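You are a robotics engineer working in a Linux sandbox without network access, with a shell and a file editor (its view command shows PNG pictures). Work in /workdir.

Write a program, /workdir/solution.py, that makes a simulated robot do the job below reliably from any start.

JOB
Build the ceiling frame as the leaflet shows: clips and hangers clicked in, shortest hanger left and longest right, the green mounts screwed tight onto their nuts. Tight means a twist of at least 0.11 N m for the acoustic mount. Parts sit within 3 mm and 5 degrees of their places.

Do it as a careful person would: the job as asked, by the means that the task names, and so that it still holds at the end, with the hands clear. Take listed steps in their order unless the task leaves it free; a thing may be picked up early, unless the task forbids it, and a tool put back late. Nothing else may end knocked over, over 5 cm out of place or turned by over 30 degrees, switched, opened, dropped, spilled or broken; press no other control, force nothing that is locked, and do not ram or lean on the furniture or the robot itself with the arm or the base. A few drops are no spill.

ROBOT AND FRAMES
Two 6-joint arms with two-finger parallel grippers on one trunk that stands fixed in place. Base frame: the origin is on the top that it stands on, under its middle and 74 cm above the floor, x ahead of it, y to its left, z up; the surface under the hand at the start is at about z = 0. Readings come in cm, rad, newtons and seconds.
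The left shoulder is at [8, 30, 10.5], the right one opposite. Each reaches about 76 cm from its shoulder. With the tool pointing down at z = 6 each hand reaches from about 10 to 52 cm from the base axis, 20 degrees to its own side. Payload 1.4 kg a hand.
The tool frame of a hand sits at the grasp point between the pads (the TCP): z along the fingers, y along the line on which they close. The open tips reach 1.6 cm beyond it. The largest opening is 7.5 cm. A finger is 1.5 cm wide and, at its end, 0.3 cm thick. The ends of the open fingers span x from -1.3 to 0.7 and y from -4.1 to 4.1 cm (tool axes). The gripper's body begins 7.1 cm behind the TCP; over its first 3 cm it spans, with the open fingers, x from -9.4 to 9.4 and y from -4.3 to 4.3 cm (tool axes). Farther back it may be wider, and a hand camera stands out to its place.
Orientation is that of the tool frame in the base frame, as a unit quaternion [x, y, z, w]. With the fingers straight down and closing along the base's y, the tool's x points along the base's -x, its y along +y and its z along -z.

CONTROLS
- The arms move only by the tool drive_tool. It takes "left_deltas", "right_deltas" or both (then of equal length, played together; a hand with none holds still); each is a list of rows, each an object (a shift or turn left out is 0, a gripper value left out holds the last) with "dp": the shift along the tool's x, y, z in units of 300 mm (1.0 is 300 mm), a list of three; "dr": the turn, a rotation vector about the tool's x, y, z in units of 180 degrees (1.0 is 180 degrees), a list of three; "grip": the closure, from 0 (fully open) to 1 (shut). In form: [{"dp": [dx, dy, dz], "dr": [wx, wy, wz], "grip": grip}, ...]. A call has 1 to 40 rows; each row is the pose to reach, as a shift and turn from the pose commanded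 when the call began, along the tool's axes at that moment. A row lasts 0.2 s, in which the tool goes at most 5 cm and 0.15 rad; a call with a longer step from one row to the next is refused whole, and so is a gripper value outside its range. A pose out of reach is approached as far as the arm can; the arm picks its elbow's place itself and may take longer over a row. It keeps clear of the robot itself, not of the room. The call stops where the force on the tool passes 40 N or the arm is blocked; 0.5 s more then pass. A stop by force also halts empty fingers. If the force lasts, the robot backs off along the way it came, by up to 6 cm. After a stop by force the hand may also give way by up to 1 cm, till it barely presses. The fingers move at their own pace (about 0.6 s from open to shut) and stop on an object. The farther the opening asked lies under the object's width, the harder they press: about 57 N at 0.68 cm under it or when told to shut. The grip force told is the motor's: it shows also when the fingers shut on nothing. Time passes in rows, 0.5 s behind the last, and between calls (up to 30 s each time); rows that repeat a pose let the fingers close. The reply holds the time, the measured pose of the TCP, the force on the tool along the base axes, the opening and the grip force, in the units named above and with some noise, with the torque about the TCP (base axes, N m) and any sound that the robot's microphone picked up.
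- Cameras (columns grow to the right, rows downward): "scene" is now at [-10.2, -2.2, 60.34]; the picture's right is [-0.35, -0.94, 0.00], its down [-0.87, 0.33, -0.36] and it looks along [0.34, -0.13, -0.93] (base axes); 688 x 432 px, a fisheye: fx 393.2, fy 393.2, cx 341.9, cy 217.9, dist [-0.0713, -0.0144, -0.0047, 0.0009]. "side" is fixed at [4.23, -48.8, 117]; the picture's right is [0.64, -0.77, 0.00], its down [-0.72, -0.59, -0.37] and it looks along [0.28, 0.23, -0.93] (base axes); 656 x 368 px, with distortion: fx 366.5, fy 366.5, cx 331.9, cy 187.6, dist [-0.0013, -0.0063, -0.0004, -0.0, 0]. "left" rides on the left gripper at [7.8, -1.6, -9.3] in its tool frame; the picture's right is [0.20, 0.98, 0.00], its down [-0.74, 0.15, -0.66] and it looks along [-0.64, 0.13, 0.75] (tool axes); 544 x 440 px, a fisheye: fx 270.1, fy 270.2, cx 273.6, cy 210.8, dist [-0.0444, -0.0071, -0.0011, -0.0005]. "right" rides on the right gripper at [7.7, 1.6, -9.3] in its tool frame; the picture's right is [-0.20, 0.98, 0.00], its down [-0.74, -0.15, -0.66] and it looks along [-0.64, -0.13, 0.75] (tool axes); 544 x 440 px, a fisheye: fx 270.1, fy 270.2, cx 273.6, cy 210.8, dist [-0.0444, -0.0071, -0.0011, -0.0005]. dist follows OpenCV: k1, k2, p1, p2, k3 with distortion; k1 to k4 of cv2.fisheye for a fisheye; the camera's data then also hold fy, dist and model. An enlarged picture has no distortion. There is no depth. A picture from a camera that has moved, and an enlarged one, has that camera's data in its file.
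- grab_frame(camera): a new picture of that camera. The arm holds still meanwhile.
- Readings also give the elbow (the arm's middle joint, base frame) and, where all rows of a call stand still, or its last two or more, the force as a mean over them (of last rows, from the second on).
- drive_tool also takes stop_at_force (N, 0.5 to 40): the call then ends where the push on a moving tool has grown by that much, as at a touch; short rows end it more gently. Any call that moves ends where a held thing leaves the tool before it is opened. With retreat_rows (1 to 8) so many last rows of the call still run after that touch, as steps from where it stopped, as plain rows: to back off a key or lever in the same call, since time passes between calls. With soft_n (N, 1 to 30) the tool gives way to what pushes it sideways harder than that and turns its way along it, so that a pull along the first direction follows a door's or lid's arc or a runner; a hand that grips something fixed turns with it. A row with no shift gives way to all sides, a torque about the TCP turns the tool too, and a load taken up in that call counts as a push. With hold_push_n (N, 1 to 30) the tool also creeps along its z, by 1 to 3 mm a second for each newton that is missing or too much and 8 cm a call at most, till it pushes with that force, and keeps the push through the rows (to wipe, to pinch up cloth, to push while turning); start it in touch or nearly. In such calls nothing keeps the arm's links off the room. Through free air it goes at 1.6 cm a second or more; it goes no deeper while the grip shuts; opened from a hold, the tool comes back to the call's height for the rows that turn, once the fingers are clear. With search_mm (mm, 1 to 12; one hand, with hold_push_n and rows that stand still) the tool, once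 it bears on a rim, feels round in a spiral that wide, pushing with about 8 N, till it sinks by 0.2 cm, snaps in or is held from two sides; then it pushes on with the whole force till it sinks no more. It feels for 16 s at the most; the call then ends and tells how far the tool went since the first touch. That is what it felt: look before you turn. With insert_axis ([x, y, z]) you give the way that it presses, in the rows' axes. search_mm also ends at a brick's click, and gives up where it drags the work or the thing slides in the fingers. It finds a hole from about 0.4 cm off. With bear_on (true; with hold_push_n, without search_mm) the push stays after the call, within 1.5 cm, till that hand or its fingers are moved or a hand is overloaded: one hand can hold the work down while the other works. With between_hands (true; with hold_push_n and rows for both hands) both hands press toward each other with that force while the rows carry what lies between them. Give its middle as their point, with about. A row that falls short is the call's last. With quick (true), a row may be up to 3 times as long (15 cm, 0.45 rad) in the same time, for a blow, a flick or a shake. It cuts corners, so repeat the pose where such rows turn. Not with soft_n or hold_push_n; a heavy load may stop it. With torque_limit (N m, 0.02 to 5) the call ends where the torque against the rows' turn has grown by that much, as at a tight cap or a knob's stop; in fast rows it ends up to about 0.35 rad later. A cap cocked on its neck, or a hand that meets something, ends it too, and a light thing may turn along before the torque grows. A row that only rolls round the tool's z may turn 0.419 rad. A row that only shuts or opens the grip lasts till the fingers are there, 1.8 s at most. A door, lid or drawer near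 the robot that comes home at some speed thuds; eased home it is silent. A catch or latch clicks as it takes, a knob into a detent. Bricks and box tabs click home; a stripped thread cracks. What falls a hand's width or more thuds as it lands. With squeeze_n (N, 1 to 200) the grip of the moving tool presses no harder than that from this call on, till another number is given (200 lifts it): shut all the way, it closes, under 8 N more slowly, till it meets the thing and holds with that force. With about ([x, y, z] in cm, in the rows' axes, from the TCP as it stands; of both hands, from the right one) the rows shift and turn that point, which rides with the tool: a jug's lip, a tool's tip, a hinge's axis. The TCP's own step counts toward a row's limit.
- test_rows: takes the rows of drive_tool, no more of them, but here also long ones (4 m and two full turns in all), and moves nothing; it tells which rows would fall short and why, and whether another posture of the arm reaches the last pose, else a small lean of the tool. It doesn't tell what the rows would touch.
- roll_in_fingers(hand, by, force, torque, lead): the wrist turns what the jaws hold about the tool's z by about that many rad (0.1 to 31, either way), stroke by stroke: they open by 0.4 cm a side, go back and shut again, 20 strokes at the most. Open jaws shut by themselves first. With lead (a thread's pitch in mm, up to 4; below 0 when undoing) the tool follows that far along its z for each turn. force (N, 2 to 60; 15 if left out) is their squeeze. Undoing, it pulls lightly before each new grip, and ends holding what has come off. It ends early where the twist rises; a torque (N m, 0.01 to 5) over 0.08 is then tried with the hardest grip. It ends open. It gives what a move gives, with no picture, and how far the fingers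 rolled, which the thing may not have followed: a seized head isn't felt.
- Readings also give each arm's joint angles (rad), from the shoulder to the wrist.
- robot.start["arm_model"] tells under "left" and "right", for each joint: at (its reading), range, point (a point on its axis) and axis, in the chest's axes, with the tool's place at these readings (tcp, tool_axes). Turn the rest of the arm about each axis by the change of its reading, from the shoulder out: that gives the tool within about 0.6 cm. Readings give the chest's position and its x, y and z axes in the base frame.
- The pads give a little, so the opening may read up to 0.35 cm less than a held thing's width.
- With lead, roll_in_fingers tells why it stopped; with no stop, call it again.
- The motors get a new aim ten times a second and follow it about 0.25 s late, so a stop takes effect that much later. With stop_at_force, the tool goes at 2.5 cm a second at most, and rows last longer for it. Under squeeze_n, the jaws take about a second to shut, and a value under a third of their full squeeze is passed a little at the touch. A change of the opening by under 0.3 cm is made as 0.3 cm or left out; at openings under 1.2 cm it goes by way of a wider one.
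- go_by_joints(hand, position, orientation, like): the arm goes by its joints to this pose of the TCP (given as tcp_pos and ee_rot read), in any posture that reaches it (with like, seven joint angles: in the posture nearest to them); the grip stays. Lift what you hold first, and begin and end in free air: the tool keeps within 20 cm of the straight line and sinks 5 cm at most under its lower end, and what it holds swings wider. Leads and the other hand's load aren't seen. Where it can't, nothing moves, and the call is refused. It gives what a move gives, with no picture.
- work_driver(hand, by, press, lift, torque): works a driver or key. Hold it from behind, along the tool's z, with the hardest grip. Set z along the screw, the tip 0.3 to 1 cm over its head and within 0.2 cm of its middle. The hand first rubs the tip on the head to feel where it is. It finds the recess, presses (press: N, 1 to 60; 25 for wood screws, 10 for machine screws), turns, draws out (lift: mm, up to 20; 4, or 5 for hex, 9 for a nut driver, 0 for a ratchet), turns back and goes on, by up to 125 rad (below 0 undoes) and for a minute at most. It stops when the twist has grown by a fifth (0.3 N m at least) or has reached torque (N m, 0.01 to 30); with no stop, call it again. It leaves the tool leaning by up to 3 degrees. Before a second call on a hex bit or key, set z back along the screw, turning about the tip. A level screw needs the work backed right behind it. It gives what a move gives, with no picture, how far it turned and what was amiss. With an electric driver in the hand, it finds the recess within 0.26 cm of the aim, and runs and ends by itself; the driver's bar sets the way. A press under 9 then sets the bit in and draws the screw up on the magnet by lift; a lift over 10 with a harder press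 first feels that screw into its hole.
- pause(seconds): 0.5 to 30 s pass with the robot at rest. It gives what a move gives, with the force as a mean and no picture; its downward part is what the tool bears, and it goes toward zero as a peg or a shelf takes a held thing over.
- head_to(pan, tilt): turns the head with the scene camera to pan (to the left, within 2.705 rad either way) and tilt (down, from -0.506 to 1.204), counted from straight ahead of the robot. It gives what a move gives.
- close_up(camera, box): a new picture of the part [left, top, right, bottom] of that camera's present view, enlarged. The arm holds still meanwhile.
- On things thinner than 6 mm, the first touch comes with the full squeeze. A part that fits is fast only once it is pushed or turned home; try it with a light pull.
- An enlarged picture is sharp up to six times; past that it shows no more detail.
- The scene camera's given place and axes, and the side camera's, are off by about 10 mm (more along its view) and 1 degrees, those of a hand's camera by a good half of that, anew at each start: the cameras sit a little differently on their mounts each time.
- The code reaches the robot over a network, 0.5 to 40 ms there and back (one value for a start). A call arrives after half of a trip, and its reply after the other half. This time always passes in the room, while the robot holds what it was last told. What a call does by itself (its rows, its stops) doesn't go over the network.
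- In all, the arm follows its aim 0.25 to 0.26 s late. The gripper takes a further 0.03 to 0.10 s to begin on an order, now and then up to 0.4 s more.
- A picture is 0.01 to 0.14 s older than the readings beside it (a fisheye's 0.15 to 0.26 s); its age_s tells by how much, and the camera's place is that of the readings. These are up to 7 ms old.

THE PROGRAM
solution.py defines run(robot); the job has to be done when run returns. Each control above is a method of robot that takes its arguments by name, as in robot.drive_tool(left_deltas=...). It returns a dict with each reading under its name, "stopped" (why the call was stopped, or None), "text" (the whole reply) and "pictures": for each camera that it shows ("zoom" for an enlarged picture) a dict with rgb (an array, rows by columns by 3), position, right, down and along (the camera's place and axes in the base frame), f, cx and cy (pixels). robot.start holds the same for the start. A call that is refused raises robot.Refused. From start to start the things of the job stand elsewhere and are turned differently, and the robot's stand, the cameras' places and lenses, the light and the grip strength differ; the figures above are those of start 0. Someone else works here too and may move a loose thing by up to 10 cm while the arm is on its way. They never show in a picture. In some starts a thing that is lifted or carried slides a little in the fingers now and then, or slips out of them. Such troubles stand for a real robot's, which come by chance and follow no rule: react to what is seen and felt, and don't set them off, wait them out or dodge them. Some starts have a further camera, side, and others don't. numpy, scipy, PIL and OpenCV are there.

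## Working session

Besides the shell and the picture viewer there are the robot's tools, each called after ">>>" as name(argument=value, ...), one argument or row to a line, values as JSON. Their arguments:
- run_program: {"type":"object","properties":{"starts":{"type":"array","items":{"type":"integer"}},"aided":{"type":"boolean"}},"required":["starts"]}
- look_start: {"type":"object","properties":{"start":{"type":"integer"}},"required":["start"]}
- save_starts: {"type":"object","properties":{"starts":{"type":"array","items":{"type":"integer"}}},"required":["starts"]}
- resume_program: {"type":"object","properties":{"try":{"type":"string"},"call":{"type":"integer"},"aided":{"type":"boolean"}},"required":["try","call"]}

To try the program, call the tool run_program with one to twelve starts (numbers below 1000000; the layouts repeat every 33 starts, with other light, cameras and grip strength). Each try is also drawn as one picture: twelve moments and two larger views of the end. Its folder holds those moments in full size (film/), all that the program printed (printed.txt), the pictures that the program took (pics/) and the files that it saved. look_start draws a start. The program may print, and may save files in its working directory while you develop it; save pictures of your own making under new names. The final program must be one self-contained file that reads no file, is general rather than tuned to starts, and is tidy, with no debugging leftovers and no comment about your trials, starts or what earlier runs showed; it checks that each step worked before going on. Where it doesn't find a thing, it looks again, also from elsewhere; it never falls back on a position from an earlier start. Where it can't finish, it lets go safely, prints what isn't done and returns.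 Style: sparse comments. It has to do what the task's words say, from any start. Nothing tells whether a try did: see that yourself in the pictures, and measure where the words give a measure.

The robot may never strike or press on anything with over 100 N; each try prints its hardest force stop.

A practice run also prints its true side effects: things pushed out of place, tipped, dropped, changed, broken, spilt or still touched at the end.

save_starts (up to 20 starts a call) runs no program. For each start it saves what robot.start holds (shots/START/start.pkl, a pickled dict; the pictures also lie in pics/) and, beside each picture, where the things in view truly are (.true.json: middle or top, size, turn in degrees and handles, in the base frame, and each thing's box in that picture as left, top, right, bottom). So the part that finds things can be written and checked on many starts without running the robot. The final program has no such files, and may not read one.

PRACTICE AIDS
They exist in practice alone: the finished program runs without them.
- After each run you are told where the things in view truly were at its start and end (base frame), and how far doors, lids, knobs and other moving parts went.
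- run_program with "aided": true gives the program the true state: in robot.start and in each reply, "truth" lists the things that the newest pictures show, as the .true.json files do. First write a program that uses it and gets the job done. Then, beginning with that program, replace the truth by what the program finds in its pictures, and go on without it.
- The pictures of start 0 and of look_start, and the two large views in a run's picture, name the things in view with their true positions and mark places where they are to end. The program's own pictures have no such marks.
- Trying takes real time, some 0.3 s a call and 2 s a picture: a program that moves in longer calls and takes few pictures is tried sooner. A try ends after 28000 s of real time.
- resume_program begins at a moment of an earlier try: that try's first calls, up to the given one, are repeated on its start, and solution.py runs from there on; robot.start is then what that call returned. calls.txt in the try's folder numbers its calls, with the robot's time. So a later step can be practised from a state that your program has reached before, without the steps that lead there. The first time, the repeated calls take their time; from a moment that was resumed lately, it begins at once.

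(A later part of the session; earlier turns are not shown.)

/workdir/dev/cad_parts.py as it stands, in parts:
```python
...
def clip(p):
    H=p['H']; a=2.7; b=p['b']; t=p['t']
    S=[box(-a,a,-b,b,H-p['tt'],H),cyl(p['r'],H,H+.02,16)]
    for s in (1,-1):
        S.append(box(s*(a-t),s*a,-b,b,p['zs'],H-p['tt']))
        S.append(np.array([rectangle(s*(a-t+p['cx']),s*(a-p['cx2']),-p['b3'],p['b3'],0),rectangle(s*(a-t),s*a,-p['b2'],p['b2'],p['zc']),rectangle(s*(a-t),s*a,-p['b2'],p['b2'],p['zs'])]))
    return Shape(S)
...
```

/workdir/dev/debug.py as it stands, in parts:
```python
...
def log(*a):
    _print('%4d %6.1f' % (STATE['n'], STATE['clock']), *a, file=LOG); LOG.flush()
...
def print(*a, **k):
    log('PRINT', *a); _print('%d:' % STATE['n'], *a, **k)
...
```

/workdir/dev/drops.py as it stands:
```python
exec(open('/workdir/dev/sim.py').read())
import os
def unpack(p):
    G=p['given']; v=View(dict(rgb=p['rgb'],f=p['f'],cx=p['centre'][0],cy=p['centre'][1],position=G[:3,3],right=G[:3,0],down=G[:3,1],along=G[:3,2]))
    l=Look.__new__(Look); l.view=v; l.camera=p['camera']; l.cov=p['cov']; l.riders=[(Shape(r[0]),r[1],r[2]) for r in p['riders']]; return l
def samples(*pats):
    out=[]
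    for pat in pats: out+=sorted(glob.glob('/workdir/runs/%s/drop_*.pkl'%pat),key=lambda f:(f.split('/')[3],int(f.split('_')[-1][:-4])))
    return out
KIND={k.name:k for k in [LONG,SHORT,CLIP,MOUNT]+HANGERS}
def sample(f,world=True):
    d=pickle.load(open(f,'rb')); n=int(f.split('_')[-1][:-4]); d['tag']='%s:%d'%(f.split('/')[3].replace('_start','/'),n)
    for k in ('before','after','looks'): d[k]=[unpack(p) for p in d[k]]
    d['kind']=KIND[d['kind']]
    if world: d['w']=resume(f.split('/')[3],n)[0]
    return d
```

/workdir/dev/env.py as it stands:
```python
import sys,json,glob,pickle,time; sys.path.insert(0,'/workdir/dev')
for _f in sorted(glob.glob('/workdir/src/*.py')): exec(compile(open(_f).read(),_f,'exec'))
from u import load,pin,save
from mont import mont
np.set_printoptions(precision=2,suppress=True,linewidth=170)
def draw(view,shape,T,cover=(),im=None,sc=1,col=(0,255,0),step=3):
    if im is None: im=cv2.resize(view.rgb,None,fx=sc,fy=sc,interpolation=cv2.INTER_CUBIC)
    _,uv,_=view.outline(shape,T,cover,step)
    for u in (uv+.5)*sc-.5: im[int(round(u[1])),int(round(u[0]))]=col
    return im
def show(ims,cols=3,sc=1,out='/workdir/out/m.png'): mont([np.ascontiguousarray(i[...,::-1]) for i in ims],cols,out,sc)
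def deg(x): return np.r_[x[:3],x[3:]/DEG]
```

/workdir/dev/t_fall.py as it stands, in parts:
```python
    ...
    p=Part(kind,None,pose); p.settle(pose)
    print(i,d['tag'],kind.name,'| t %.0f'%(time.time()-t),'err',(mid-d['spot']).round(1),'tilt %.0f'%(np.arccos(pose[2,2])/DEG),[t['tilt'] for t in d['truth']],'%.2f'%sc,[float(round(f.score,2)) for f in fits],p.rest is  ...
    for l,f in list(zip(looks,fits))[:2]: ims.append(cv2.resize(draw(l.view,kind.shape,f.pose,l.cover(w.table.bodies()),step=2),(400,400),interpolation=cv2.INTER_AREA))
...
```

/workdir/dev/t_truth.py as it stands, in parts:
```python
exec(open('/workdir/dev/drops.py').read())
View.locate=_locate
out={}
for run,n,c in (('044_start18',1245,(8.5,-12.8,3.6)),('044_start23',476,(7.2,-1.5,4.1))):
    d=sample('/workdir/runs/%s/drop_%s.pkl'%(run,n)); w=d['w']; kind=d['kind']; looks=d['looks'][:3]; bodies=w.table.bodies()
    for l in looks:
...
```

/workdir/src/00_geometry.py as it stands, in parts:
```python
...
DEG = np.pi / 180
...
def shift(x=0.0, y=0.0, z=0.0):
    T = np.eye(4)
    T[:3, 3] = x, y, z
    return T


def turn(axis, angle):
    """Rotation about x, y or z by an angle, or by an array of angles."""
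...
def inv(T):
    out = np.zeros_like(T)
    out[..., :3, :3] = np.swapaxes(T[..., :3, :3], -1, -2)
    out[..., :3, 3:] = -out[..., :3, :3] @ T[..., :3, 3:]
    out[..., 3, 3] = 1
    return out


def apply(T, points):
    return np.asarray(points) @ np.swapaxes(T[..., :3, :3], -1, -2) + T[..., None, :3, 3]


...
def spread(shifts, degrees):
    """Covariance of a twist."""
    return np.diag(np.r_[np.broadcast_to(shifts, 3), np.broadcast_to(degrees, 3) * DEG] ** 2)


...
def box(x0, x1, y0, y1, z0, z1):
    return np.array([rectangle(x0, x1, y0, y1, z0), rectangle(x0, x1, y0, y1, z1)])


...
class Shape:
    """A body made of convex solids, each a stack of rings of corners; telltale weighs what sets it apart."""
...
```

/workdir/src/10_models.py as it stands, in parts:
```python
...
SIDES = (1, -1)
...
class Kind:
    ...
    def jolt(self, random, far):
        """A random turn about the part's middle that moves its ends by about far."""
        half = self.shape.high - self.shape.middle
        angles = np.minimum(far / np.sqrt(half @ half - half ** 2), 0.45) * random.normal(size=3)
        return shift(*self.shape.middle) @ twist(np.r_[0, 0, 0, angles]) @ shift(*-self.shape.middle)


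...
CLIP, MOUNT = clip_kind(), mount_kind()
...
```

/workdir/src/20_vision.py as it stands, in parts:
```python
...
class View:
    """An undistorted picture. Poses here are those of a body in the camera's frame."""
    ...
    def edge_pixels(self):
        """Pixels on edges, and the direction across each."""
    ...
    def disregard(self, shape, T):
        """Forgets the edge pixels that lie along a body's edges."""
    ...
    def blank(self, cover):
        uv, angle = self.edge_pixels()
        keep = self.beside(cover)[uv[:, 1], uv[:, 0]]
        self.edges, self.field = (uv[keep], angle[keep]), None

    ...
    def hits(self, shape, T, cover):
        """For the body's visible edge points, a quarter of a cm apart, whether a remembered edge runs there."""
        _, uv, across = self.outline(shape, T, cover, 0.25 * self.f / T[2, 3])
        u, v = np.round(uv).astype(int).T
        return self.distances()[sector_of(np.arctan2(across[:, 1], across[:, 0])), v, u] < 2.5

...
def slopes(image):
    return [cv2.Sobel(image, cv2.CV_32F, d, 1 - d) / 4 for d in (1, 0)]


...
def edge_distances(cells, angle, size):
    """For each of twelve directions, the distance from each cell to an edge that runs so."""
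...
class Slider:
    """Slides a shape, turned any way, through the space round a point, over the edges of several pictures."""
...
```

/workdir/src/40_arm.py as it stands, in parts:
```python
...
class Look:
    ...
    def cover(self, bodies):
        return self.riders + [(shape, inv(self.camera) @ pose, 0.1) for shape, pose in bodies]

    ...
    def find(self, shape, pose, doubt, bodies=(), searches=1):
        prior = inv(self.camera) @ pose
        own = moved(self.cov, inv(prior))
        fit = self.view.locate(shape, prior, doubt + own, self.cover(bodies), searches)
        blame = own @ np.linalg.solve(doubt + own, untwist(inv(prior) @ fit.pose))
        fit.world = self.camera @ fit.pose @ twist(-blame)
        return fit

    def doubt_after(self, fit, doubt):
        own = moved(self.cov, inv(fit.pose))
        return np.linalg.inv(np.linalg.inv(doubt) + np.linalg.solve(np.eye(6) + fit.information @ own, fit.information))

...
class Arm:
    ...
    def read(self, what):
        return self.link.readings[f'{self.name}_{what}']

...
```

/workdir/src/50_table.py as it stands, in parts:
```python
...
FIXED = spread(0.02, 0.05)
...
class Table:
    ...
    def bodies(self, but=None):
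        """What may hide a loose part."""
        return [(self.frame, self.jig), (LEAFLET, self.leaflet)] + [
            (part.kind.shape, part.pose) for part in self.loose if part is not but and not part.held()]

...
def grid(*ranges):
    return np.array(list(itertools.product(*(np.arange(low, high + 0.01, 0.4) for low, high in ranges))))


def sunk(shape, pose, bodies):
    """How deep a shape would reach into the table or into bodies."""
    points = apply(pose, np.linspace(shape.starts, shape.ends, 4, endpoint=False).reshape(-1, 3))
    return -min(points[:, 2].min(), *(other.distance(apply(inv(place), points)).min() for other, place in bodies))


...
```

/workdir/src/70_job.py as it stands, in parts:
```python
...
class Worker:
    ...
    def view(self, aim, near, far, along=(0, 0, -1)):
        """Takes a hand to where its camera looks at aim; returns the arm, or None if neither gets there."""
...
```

View /workdir/out/m.png

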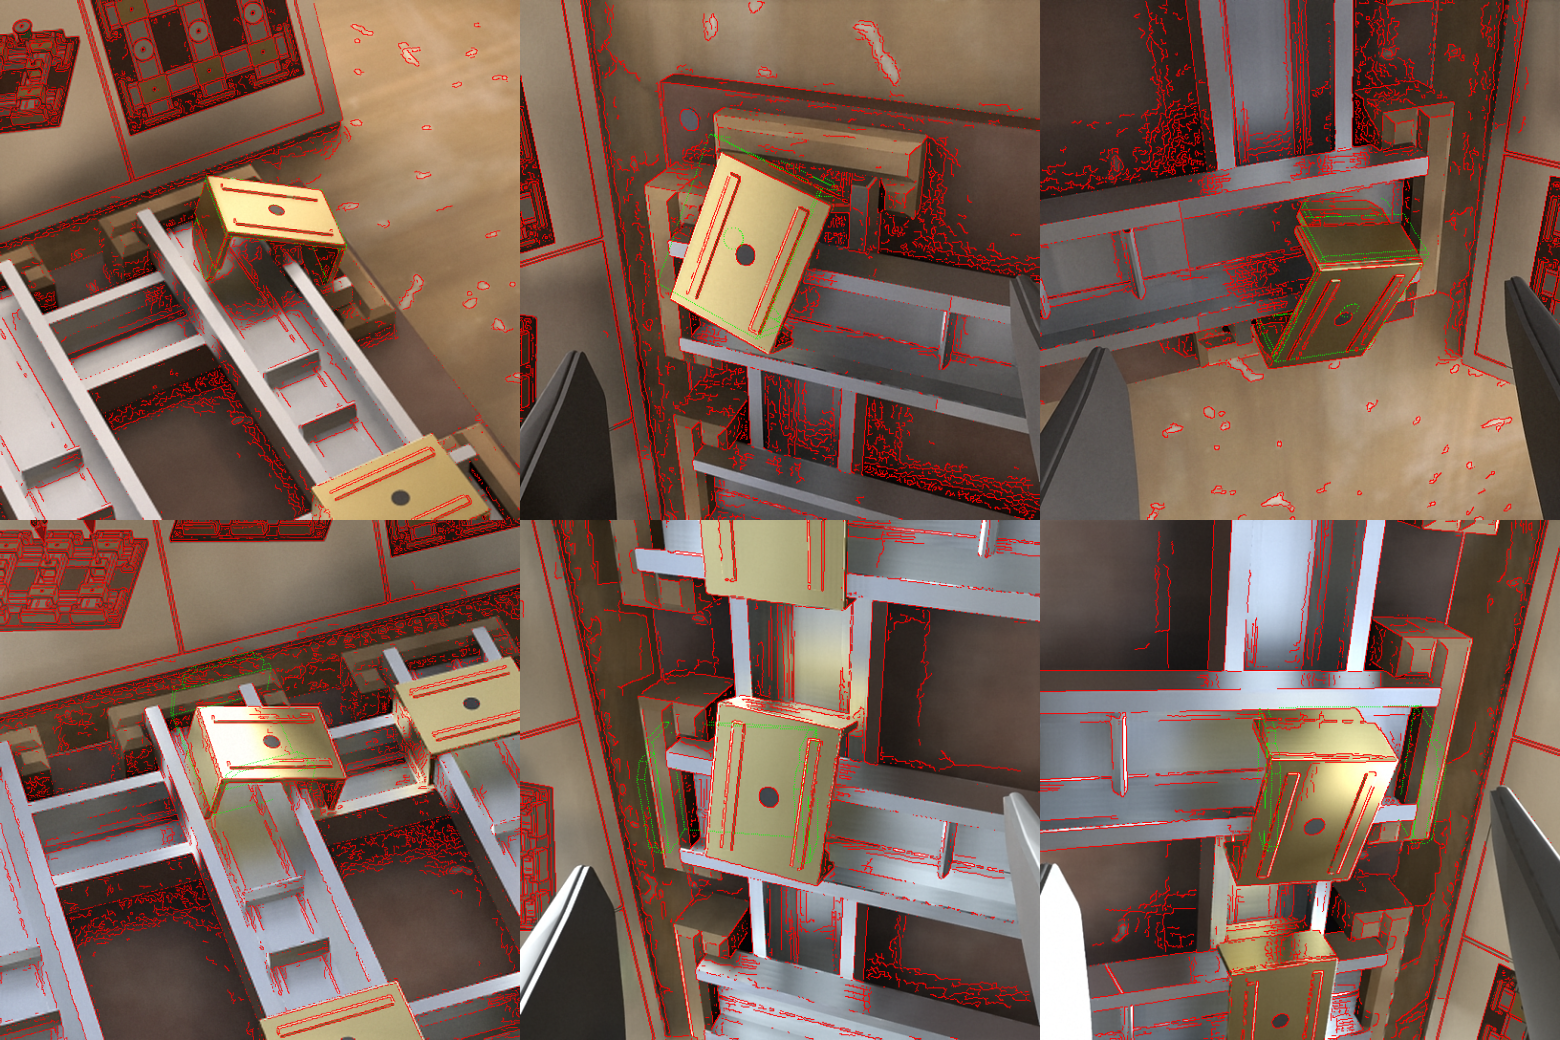

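```bash
cd /workdir; cat dev/sim.py | head -30; sed -i 's/^View.locate=_locate$//; s/w=d\[.w.\]; kind/View.locate=_locate; w=d["w"]; kind/' dev/t_truth.py; python3 dev/t_truth.py
```

```text
exec(open('/workdir/dev/env.py').read())
class FakeRobot:
    class Refused(Exception): pass
    def __init__(self,s): self.start=pickle.load(open(f'/workdir/shots/{s}/start.pkl','rb'))
NAMES={'long channel':LONG,'short channel':SHORT,'saddle clip':CLIP,'acoustic mount':MOUNT,**{k.name:k for k in HANGERS}}
def part_of(t):
    k=NAMES[t['name']]; rest=k.rests[0]
    return Part(k,rest,flat(*t['centre'][:2],t['yaw']*DEG)@rest)
def world(s):
    w=Worker(FakeRobot(s)); B=pickle.load(open('/workdir/out/boards.pkl','rb'))[s]
    w.table.jig=flat(36 if B[0,3]>32.5 else 30,B[1,3],heading(B)); w.table.leaflet=w.table.jig@shift(17.2)@turn('y',32*DEG)
    w.table.loose=[part_of(t) for t in json.load(open(f'/workdir/shots/{s}/pics/000_scene.true.json'))['things']]
    for p in w.table.loose: p.vague=False
    for a in w.arms: a.ready=True
    return w
def resume(folder,n):
    import os; os.chdir('/tmp'); g=globals()
    if 'restore' not in g: exec(open('/workdir/dev/debug.py').read(),g)
    class R(FakeRobot):
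        def pause(self,seconds): return {**self.start,'text':'','stopped':None}
    return restore(R(0),folder,n)
1245: frame 0.49 [-0.09  0.07 -0.2   0.03  0.04 -0.09] (np.float64(0.198076533691817), np.float64(0.10360488697134922))
1245: frame 0.51 [-0.    0.02 -0.05  0.17 -0.39  0.11] (np.float64(0.23675791095761708), np.float64(0.4409959376579152))
1245: frame 0.54 [-0.14 -0.14 -0.06  0.02  0.22 -0.29] (np.float64(0.1571112958334784), np.float64(0.36569204597908145))
1245: 0.23 [np.float64(0.23), np.float64(0.14), np.float64(0.31)] [  8.37 -12.67   3.8 ] 23.107438084187162 0.3818848404225257
1245: 0.22 [np.float64(0.33), np.float64(0.15), np.float64(0.17)] [  8.75 -12.91   3.17] 22.15429874292029 0.6223787987490983
1245: 0.21 [np.float64(0.22), np.float64(0.12), np.float64(0.29)] [  8.45 -13.26   3.68] 14.022104524145975 0.4425517896984097
476: frame 0.51 [-0.06  0.02  0.25  0.04  0.09  0.11] (np.float64(0.26074823111581713), np.float64(0.14841796230002144))
476: frame 0.52 [-0.07 -0.23  0.04 -0.25 -0.39  0.61] (np.float64(0.2420546639005101), np.float64(0.763517933124114))
476: frame 0.53 [-0.27 -0.33  0.14 -0.25  0.38 -0.72] (np.float64(0.3101710253213683), np.float64(0.8476554961975783))
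476: 0.3 [np.float64(0.34), np.float64(0.21), np.float64(0.35)] [ 7.78 -1.61  3.65] 18.24645889365166 0.03703918071583612
476: 0.2 [np.float64(0.3), np.float64(0.12), np.float64(0.17)] [ 7.2  -1.43  4.14] 14.488314084748403 0.03735000504227326
476: 0.19 [np.float64(0.31), np.float64(0.1), np.float64(0.17)] [ 7.46 -1.55  3.81] 7.171149875499755 0.03981129862446142Traceback (most recent call last):
  File "/workdir/dev/t_truth.py", line 22, in <module>
    pickle.dump(out,open('out/clip_truth.pkl','wb')); show(ims,3,1)
                    ~~~~^^^^^^^^^^^^^^^^^^^^^^^^^^^
FileNotFoundError: [Errno 2] No such file or directory: 'out/clip_truth.pkl'
```

```bash
cd /workdir; cat > dev/bench.py <<'E'
# bench.py variant.py [which] [draw]
exec(open('/workdir/dev/drops.py').read())
cv2.setNumThreads(1)
A,B='044_start18','044_start23'
POS=[(A,n,(8.5,-12.8,3.6),22) for n in (465,507,594,658,728,763,942,1064)]+[(B,n,(7.4,-1.5,3.9),16) for n in (476,484,508,614,712,867,776,1104)]
OTH=[(A,1539,(1.5,-15.3,4.3),134),(A,1979,(-7.5,5,4.1),121),(A,2029,(.6,10.7,14.5),180),(A,1284,(-18,-30.3,1.3),0),(B,203,(3.1,7.8,4.6),4)]
NEG=[(A,n,None,0) for n in (2037,987,1106,1197,736,2021,2045,1547)]+[(B,n,None,0) for n in (662,1518,1630,1043)]
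sets={'p':POS,'o':OTH,'n':NEG,'q':POS[::2],'r':POS[1::2]}
first=True; ims=[]; line=[]
for key in sys.argv[2]:
  for run,n,c,tilt in sets[key]:
    d=sample('/workdir/runs/%s/drop_%s.pkl'%(run,n)); w=d['w']; kind=d['kind']
    if first:
        View.locate=_locate; find_fallen=_find_fallen; first=False; print=_print
        if sys.argv[1]!='-': exec(open('/workdir/'+sys.argv[1]).read())
    looks=d['looks'][:3]; t=time.time()
    for l in looks:
        f=l.find(w.table.frame,w.table.jig,FIXED,(),1)
        if f.score>.36 and f.count>150 and f.surprise<8: l.camera=w.table.jig@inv(f.pose); l.cov=spread(0.06,0.1)
    sc,pose=find_fallen(looks,kind,d['around'],w.table.bodies(),np.random.default_rng(1))
    mid=apply(inv(w.table.jig)@pose,[kind.shape.middle])[0]; tl=np.arccos(pose[2,2].clip(-1,1))/DEG
    ok=c is not None and np.linalg.norm(mid-c)<1 and abs(tl-tilt)<8
    line.append('%d:%s%.2f'%(n,'' if ok or c is None else 'X',sc))
    if len(sys.argv)>3:
        for l in looks:
            im=draw(l.view,kind.shape,inv(l.camera)@pose,l.cover(w.table.bodies()),step=2)
            if sys.argv[3]=='e': uv=l.view.edge_pixels()[0]; im[uv[:,1],uv[:,0]]=(255,0,0)
            ims.append(cv2.resize(im,(400,400) if len(sets[key])<5 else (260,260),interpolation=cv2.INTER_AREA))
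  print(key,' '.join(line),'| t %.0f'%(time.time()-t)); line=[]
if ims: show(ims,6,1)
E
cat > exp/v1.py <<'E'
import os
BLUR=float(os.environ.get('BLUR',1.6)); LIFT=float(os.environ.get('LIFT',60)); LO=int(os.environ.get('LO',50)); BG=float(os.environ.get('BG',1)); OFF=float(os.environ.get('OFF',0.15))
def embolden(self):
    image = cv2.GaussianBlur(np.log(self.rgb.astype('f4') + LIFT), (0, 0), BLUR)
    gx, gy = slopes(image)
    a, b, c = (gx * gx).sum(2), (gy * gy).sum(2), (gx * gy).sum(2)
    angle = 0.5 * np.arctan2(2 * c, a - b)
    size = 1000 * np.sqrt(0.5 * (a + b + np.hypot(a - b, 2 * c)))
    found = cv2.Canny((size * np.cos(angle)).astype('i2'), (size * np.sin(angle)).astype('i2'), LO, LO*1.8, L2gradient=True)
    v, u = np.nonzero(found)
    self.edges, self.field = (np.c_[u, v], angle[v, u]), None
def init(self, looks, shape, around):
        self.shape, self.layers = shape, []
        for look in looks:
            back = inv(look.camera)
            scale = look.view.f / apply(back, [around])[0, 2] * self.CELL
            uv, angle = look.view.edge_pixels()
            far = edge_distances(np.round(uv[:, ::-1] / scale).astype(int) + self.RIM, angle,
                                 (np.array(look.view.rgb.shape[:2]) / scale).astype(int) + 2 * self.RIM + 2)
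            near = [np.exp(-0.5 * (far * self.CELL / width) ** 2) for width in (0.35, 0.2)]
            near = [layer - BG * cv2.GaussianBlur(layer.mean(0), (0, 0), 3) - OFF for layer in near]
            self.layers.append((look.view, back, scale, near))
Slider.__init__=init
_ff=find_fallen
def find_fallen(looks,*a):
    for l in looks: embolden(l.view)
    return _ff(looks,*a)
E
export OMP_NUM_THREADS=1 OPENBLAS_NUM_THREADS=1; (python3 dev/bench.py - q > out/b0.txt 2>&1 &  python3 dev/bench.py exp/v1.py q e > out/b1.txt 2>&1; wait); cat out/b0.txt out/b1.txt
```

```text
q 465:X0.09 594:X0.07 728:X0.18 942:X0.08 476:X0.13 508:0.26 712:0.25 776:0.25 | t 8
q 465:0.23 594:0.05 728:0.20 942:0.17 476:0.19 508:0.20 712:0.19 776:X0.19 | t 7
```

View /workdir/out/m.png

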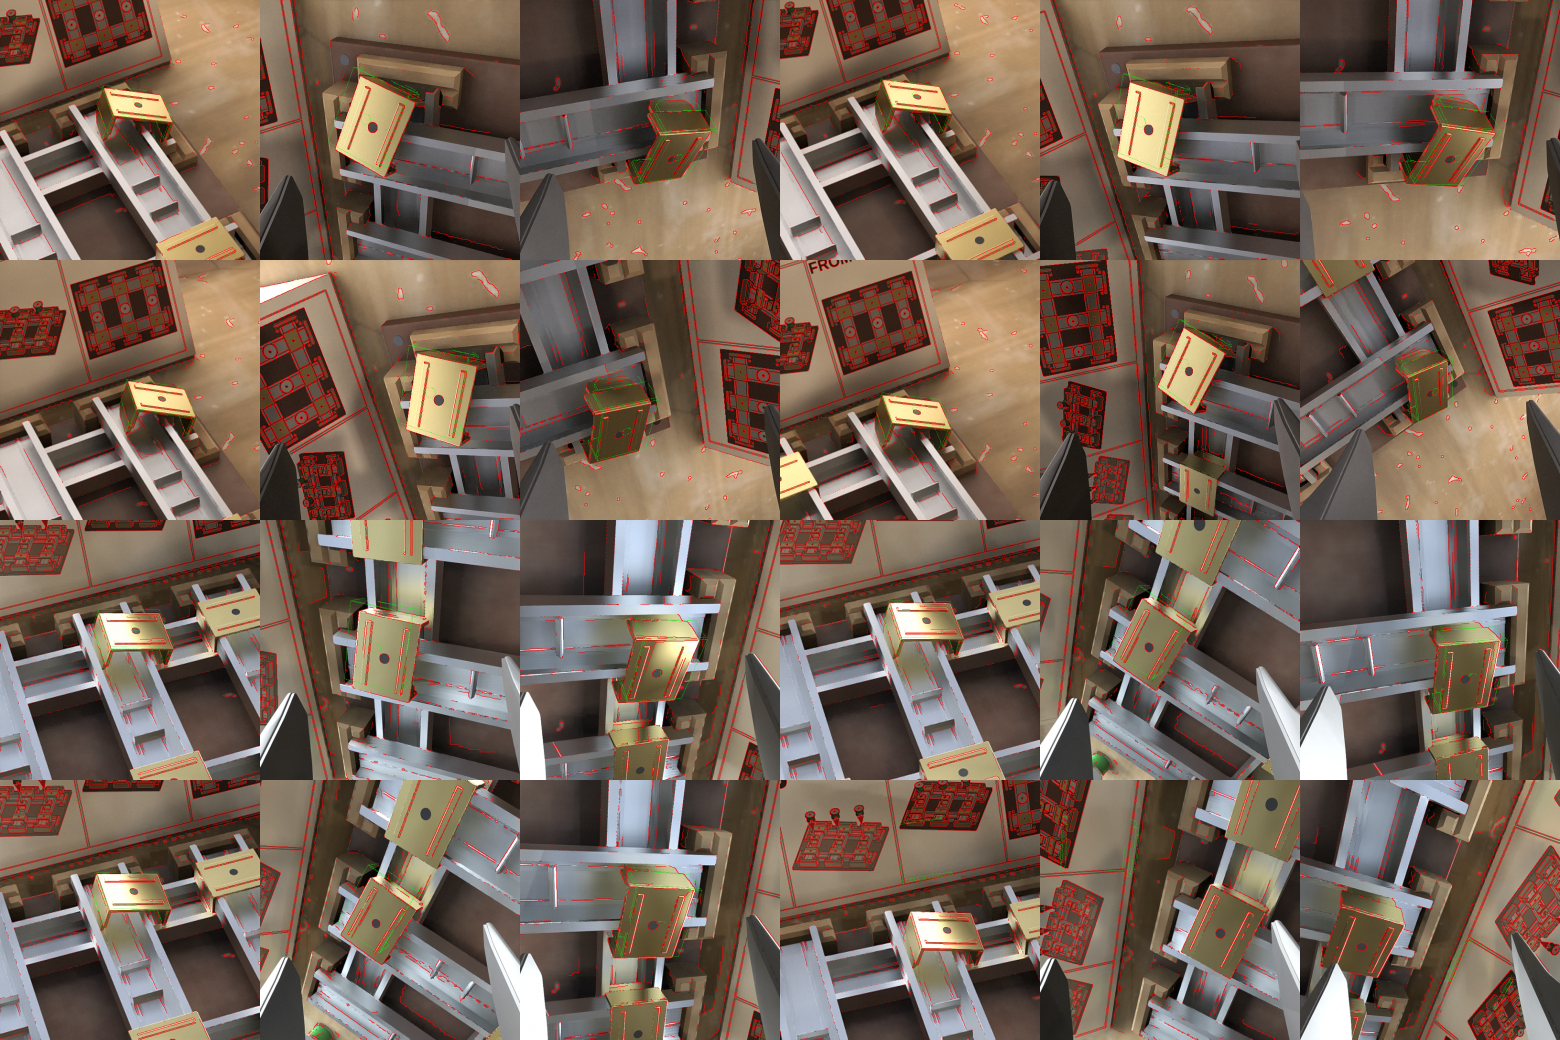

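```bash
cd /workdir; cat >> exp/v1.py <<'E'
if os.environ.get('RIB','1')=='1':
    CLIP.shape=Shape(CLIP.shape.solids+[box(-2.23,2.23,1.14*s,1.52*s,3.07,3.12) for s in SIDES])
E
export OMP_NUM_THREADS=1 OPENBLAS_NUM_THREADS=1; (BLUR=1.2 LIFT=40 python3 dev/bench.py exp/v1.py q > out/b0.txt 2>&1 &  python3 dev/bench.py exp/v1.py q d > out/b1.txt 2>&1; wait); cat out/b0.txt out/b1.txt
```

```text
q 465:X0.10 594:0.15 728:0.09 942:0.33 476:0.39 508:0.22 712:0.21 776:0.23 | t 8
q 465:X0.09 594:0.12 728:0.17 942:0.33 476:0.28 508:0.20 712:0.19 776:0.18 | t 8
```

View /workdir/out/m.png

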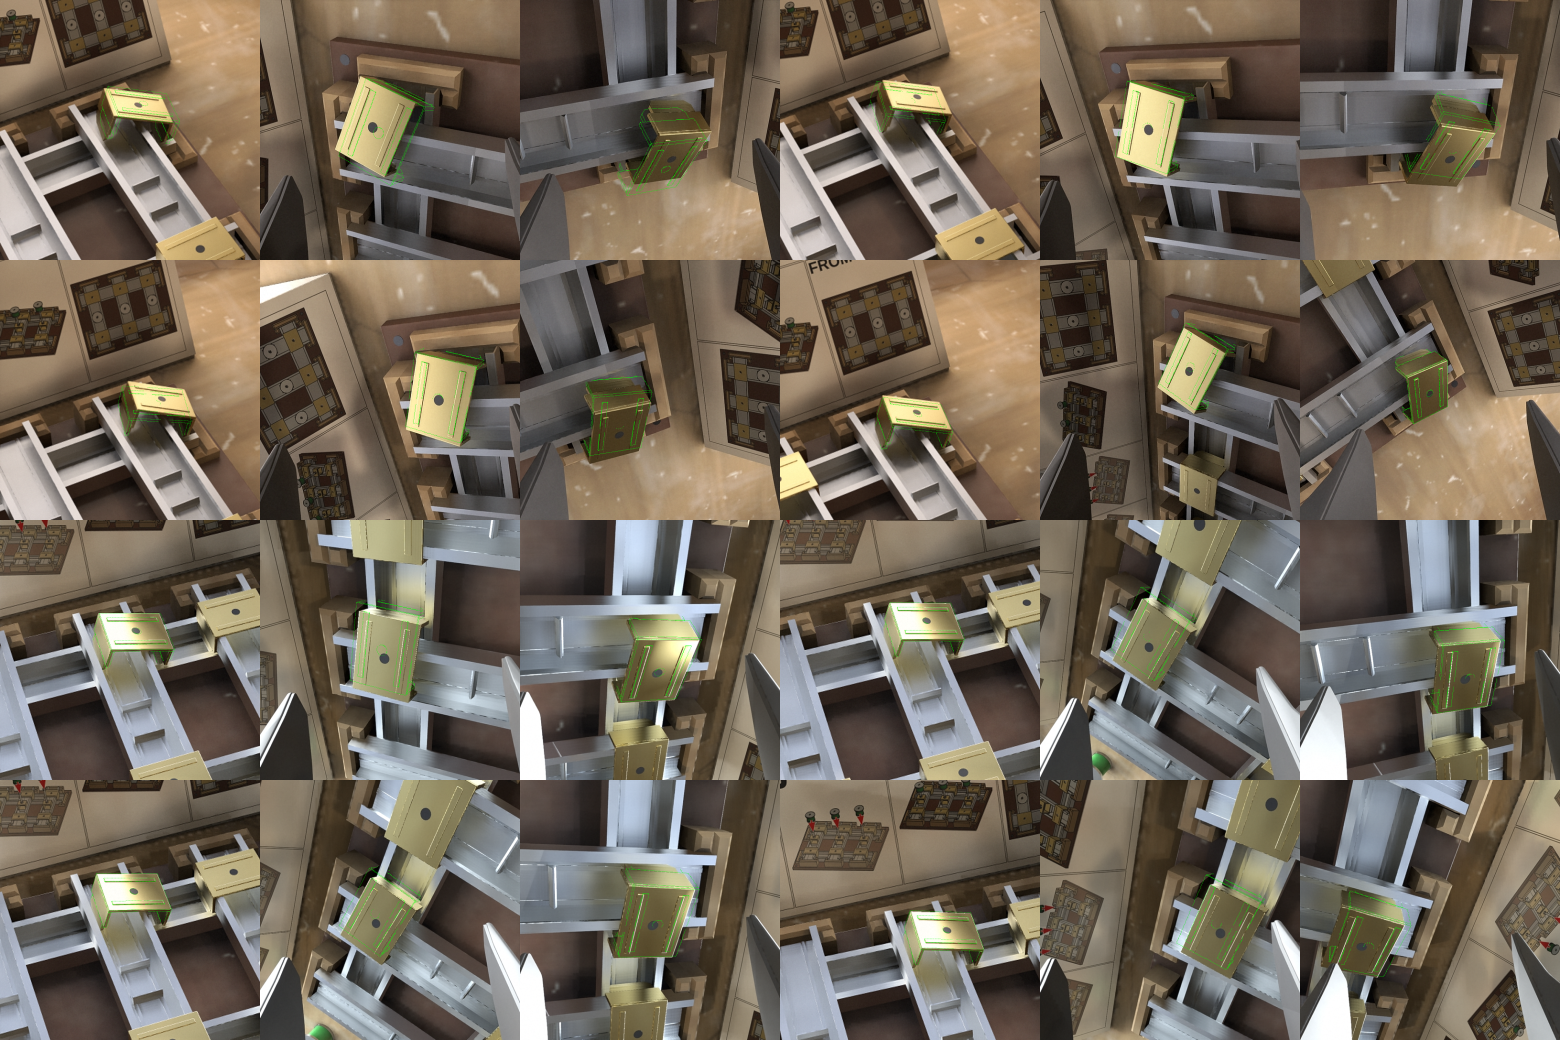

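```bash
cd /workdir; sed -i "s/^sets={/sets={'a':[POS[2],POS[10]],/; s/if ims: show(ims,6,1)/if ims: show(ims,3 if len(ims)<7 else 6,1)/; s/ims.append(cv2.resize(im,(400,400) if/im=im[130:-130,130:-130] if key=='a' else im; ims.append(cv2.resize(im,(520,520) if/" dev/bench.py; BLUR=1.2 LIFT=40 python3 dev/bench.py exp/v1.py a d
```

```text
a 594:0.15 508:0.22 | t 9
```

View /workdir/out/m.png

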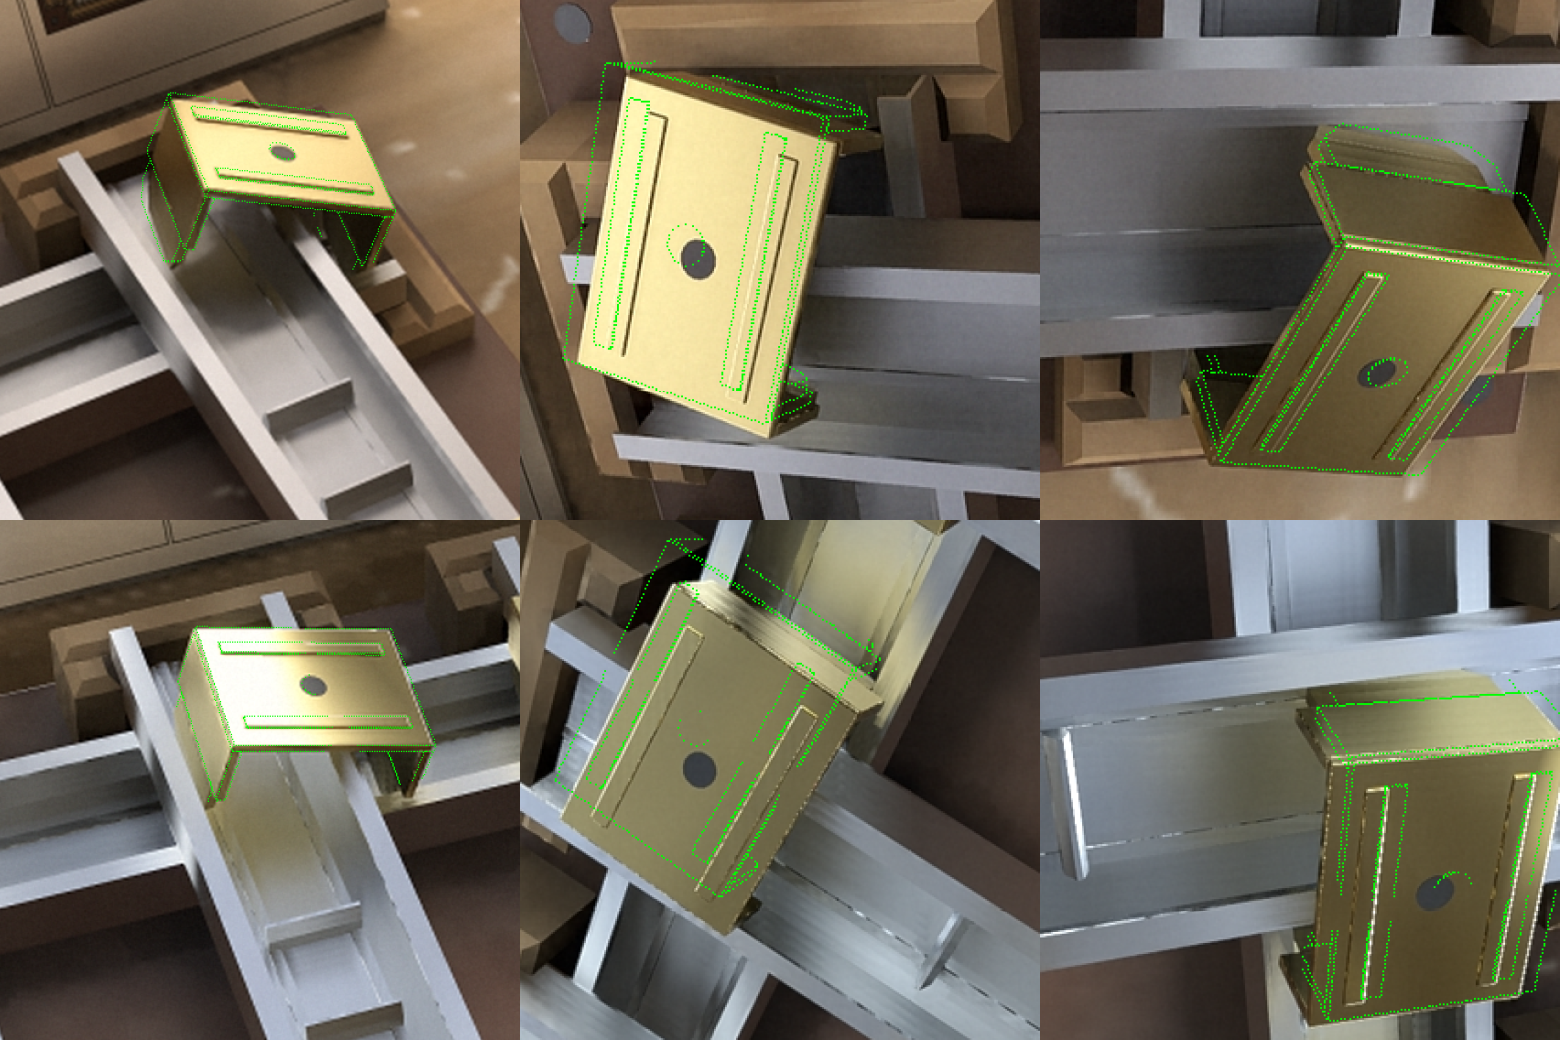

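```bash
cd /workdir; cat >> exp/v1.py <<'E'
SEARCH=int(os.environ.get('SEARCH',1)); TOP=int(os.environ.get('TOP',6))
def _ff(looks, kind, around, bodies, random):
    for look in looks:
        look.view.blank(look.riders)
        for shape, pose in bodies:
            look.view.disregard(shape, inv(look.camera) @ pose)
    slider = Slider(looks, kind.shape, around)
    wide, close = grid((-4, 4), (-4, 4), (0.8 - around[2], 3.2)), grid(*[(-0.8, 0.8)] * 3)
    seeds, climbed, found = [], [], []
    for rest in kind.all_rests * int(250 * kind.shape.radius / len(kind.all_rests)):
        pose = turn('z', random.uniform(0, 2 * np.pi)) @ rest @ kind.jolt(random, random.uniform(0, 3.5))
        seeds.append(slider.best(shift(*around - apply(pose, [kind.shape.middle])[0]) @ pose, wide, False))
    for _, pose in sorted(seeds, key=score_of, reverse=True)[:40]:
        best = slider.best(pose, close, True)
        for far in np.geomspace(0.6, 0.15, 20):
            best = max(best, slider.best(best[1] @ kind.jolt(random, far), close, True), key=score_of)
        climbed.append((best[0] * (1 - max(sunk(kind.shape, best[1], bodies) - 0.6, 0)), best[1]))
    looks=looks[::-1]
    for _, pose in sorted(climbed, key=score_of, reverse=True)[:TOP]:
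        for searches in (SEARCH,0):
            doubt, fits = spread(0.3, 15 / kind.shape.radius), []
            for look in looks:
                fits.append(look.find(kind.shape, pose, doubt, bodies, searches))
                pose, doubt = fits[-1].world, look.doubt_after(fits[-1], doubt)
        support = np.concatenate([fit.score * look.view.hits(kind.shape, fit.pose, look.cover(bodies))
                                  for look, fit in zip(looks, fits)])
        found.append((support.sum() / (len(support) + 40) - max(sunk(kind.shape, pose, bodies) - 0.4, 0), pose))
    return max(found, key=score_of)
E
export OMP_NUM_THREADS=1 OPENBLAS_NUM_THREADS=1; (BLUR=1.2 LIFT=40 SEARCH=0 TOP=12 python3 dev/bench.py exp/v1.py q > out/b0.txt 2>&1 &  BLUR=1.2 LIFT=40 python3 dev/bench.py exp/v1.py q d > out/b1.txt 2>&1; wait); cat out/b0.txt out/b1.txt
```

```text
q 465:0.38 594:0.39 728:0.39 942:0.38 476:0.38 508:0.37 712:0.36 776:0.30 | t 9
q 465:0.38 594:0.39 728:0.39 942:0.38 476:0.38 508:0.37 712:0.36 776:0.30 | t 9
```

```bash
cd /workdir; export OMP_NUM_THREADS=1 OPENBLAS_NUM_THREADS=1; (BLUR=1.2 LIFT=40 SEARCH=0 TOP=12 python3 dev/bench.py exp/v1.py ron > out/b0.txt 2>&1 &  BLUR=0.8 LIFT=25 SEARCH=0 TOP=12 python3 dev/bench.py exp/v1.py qron > out/b1.txt 2>&1; wait); cat out/b0.txt; echo; cat out/b1.txt
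```

```text
r 507:0.38 658:0.41 763:0.42 1064:0.40 484:0.41 614:0.34 867:0.39 1104:0.28 | t 8
o 1539:0.17 1979:0.38 2029:0.45 1284:0.48 203:0.62 | t 29
n 2037:0.32 987:0.24 1106:0.12 1197:0.15 736:0.39 2021:0.19 2045:0.18 1547:0.10 662:0.07 1518:0.07 1630:0.29 1043:0.24 | t 10

q 465:0.42 594:0.42 728:0.42 942:0.49 476:0.40 508:0.39 712:0.40 776:0.31 | t 8
r 507:0.42 658:0.43 763:0.44 1064:0.42 484:0.42 614:0.38 867:0.49 1104:0.31 | t 10
o 1539:0.36 1979:0.40 2029:0.47 1284:0.56 203:0.64 | t 28
n 2037:0.37 987:0.21 1106:0.32 1197:0.19 736:0.11 2021:0.31 2045:0.15 1547:0.12 662:0.20 1518:0.04 1630:0.28 1043:0.34 | t 9
```

```bash
cd /workdir; sed -i "s/^sets={/sets={'b':[NEG[i] for i in (0,2,5,10,11)]+[POS[15]],/" dev/bench.py;  BLUR=0.8 LIFT=25 SEARCH=0 TOP=12 python3 dev/bench.py exp/v1.py b d
```

```text
b 2037:0.37 1106:0.32 2021:0.31 1630:0.28 1043:0.34 1104:0.31 | t 10
```

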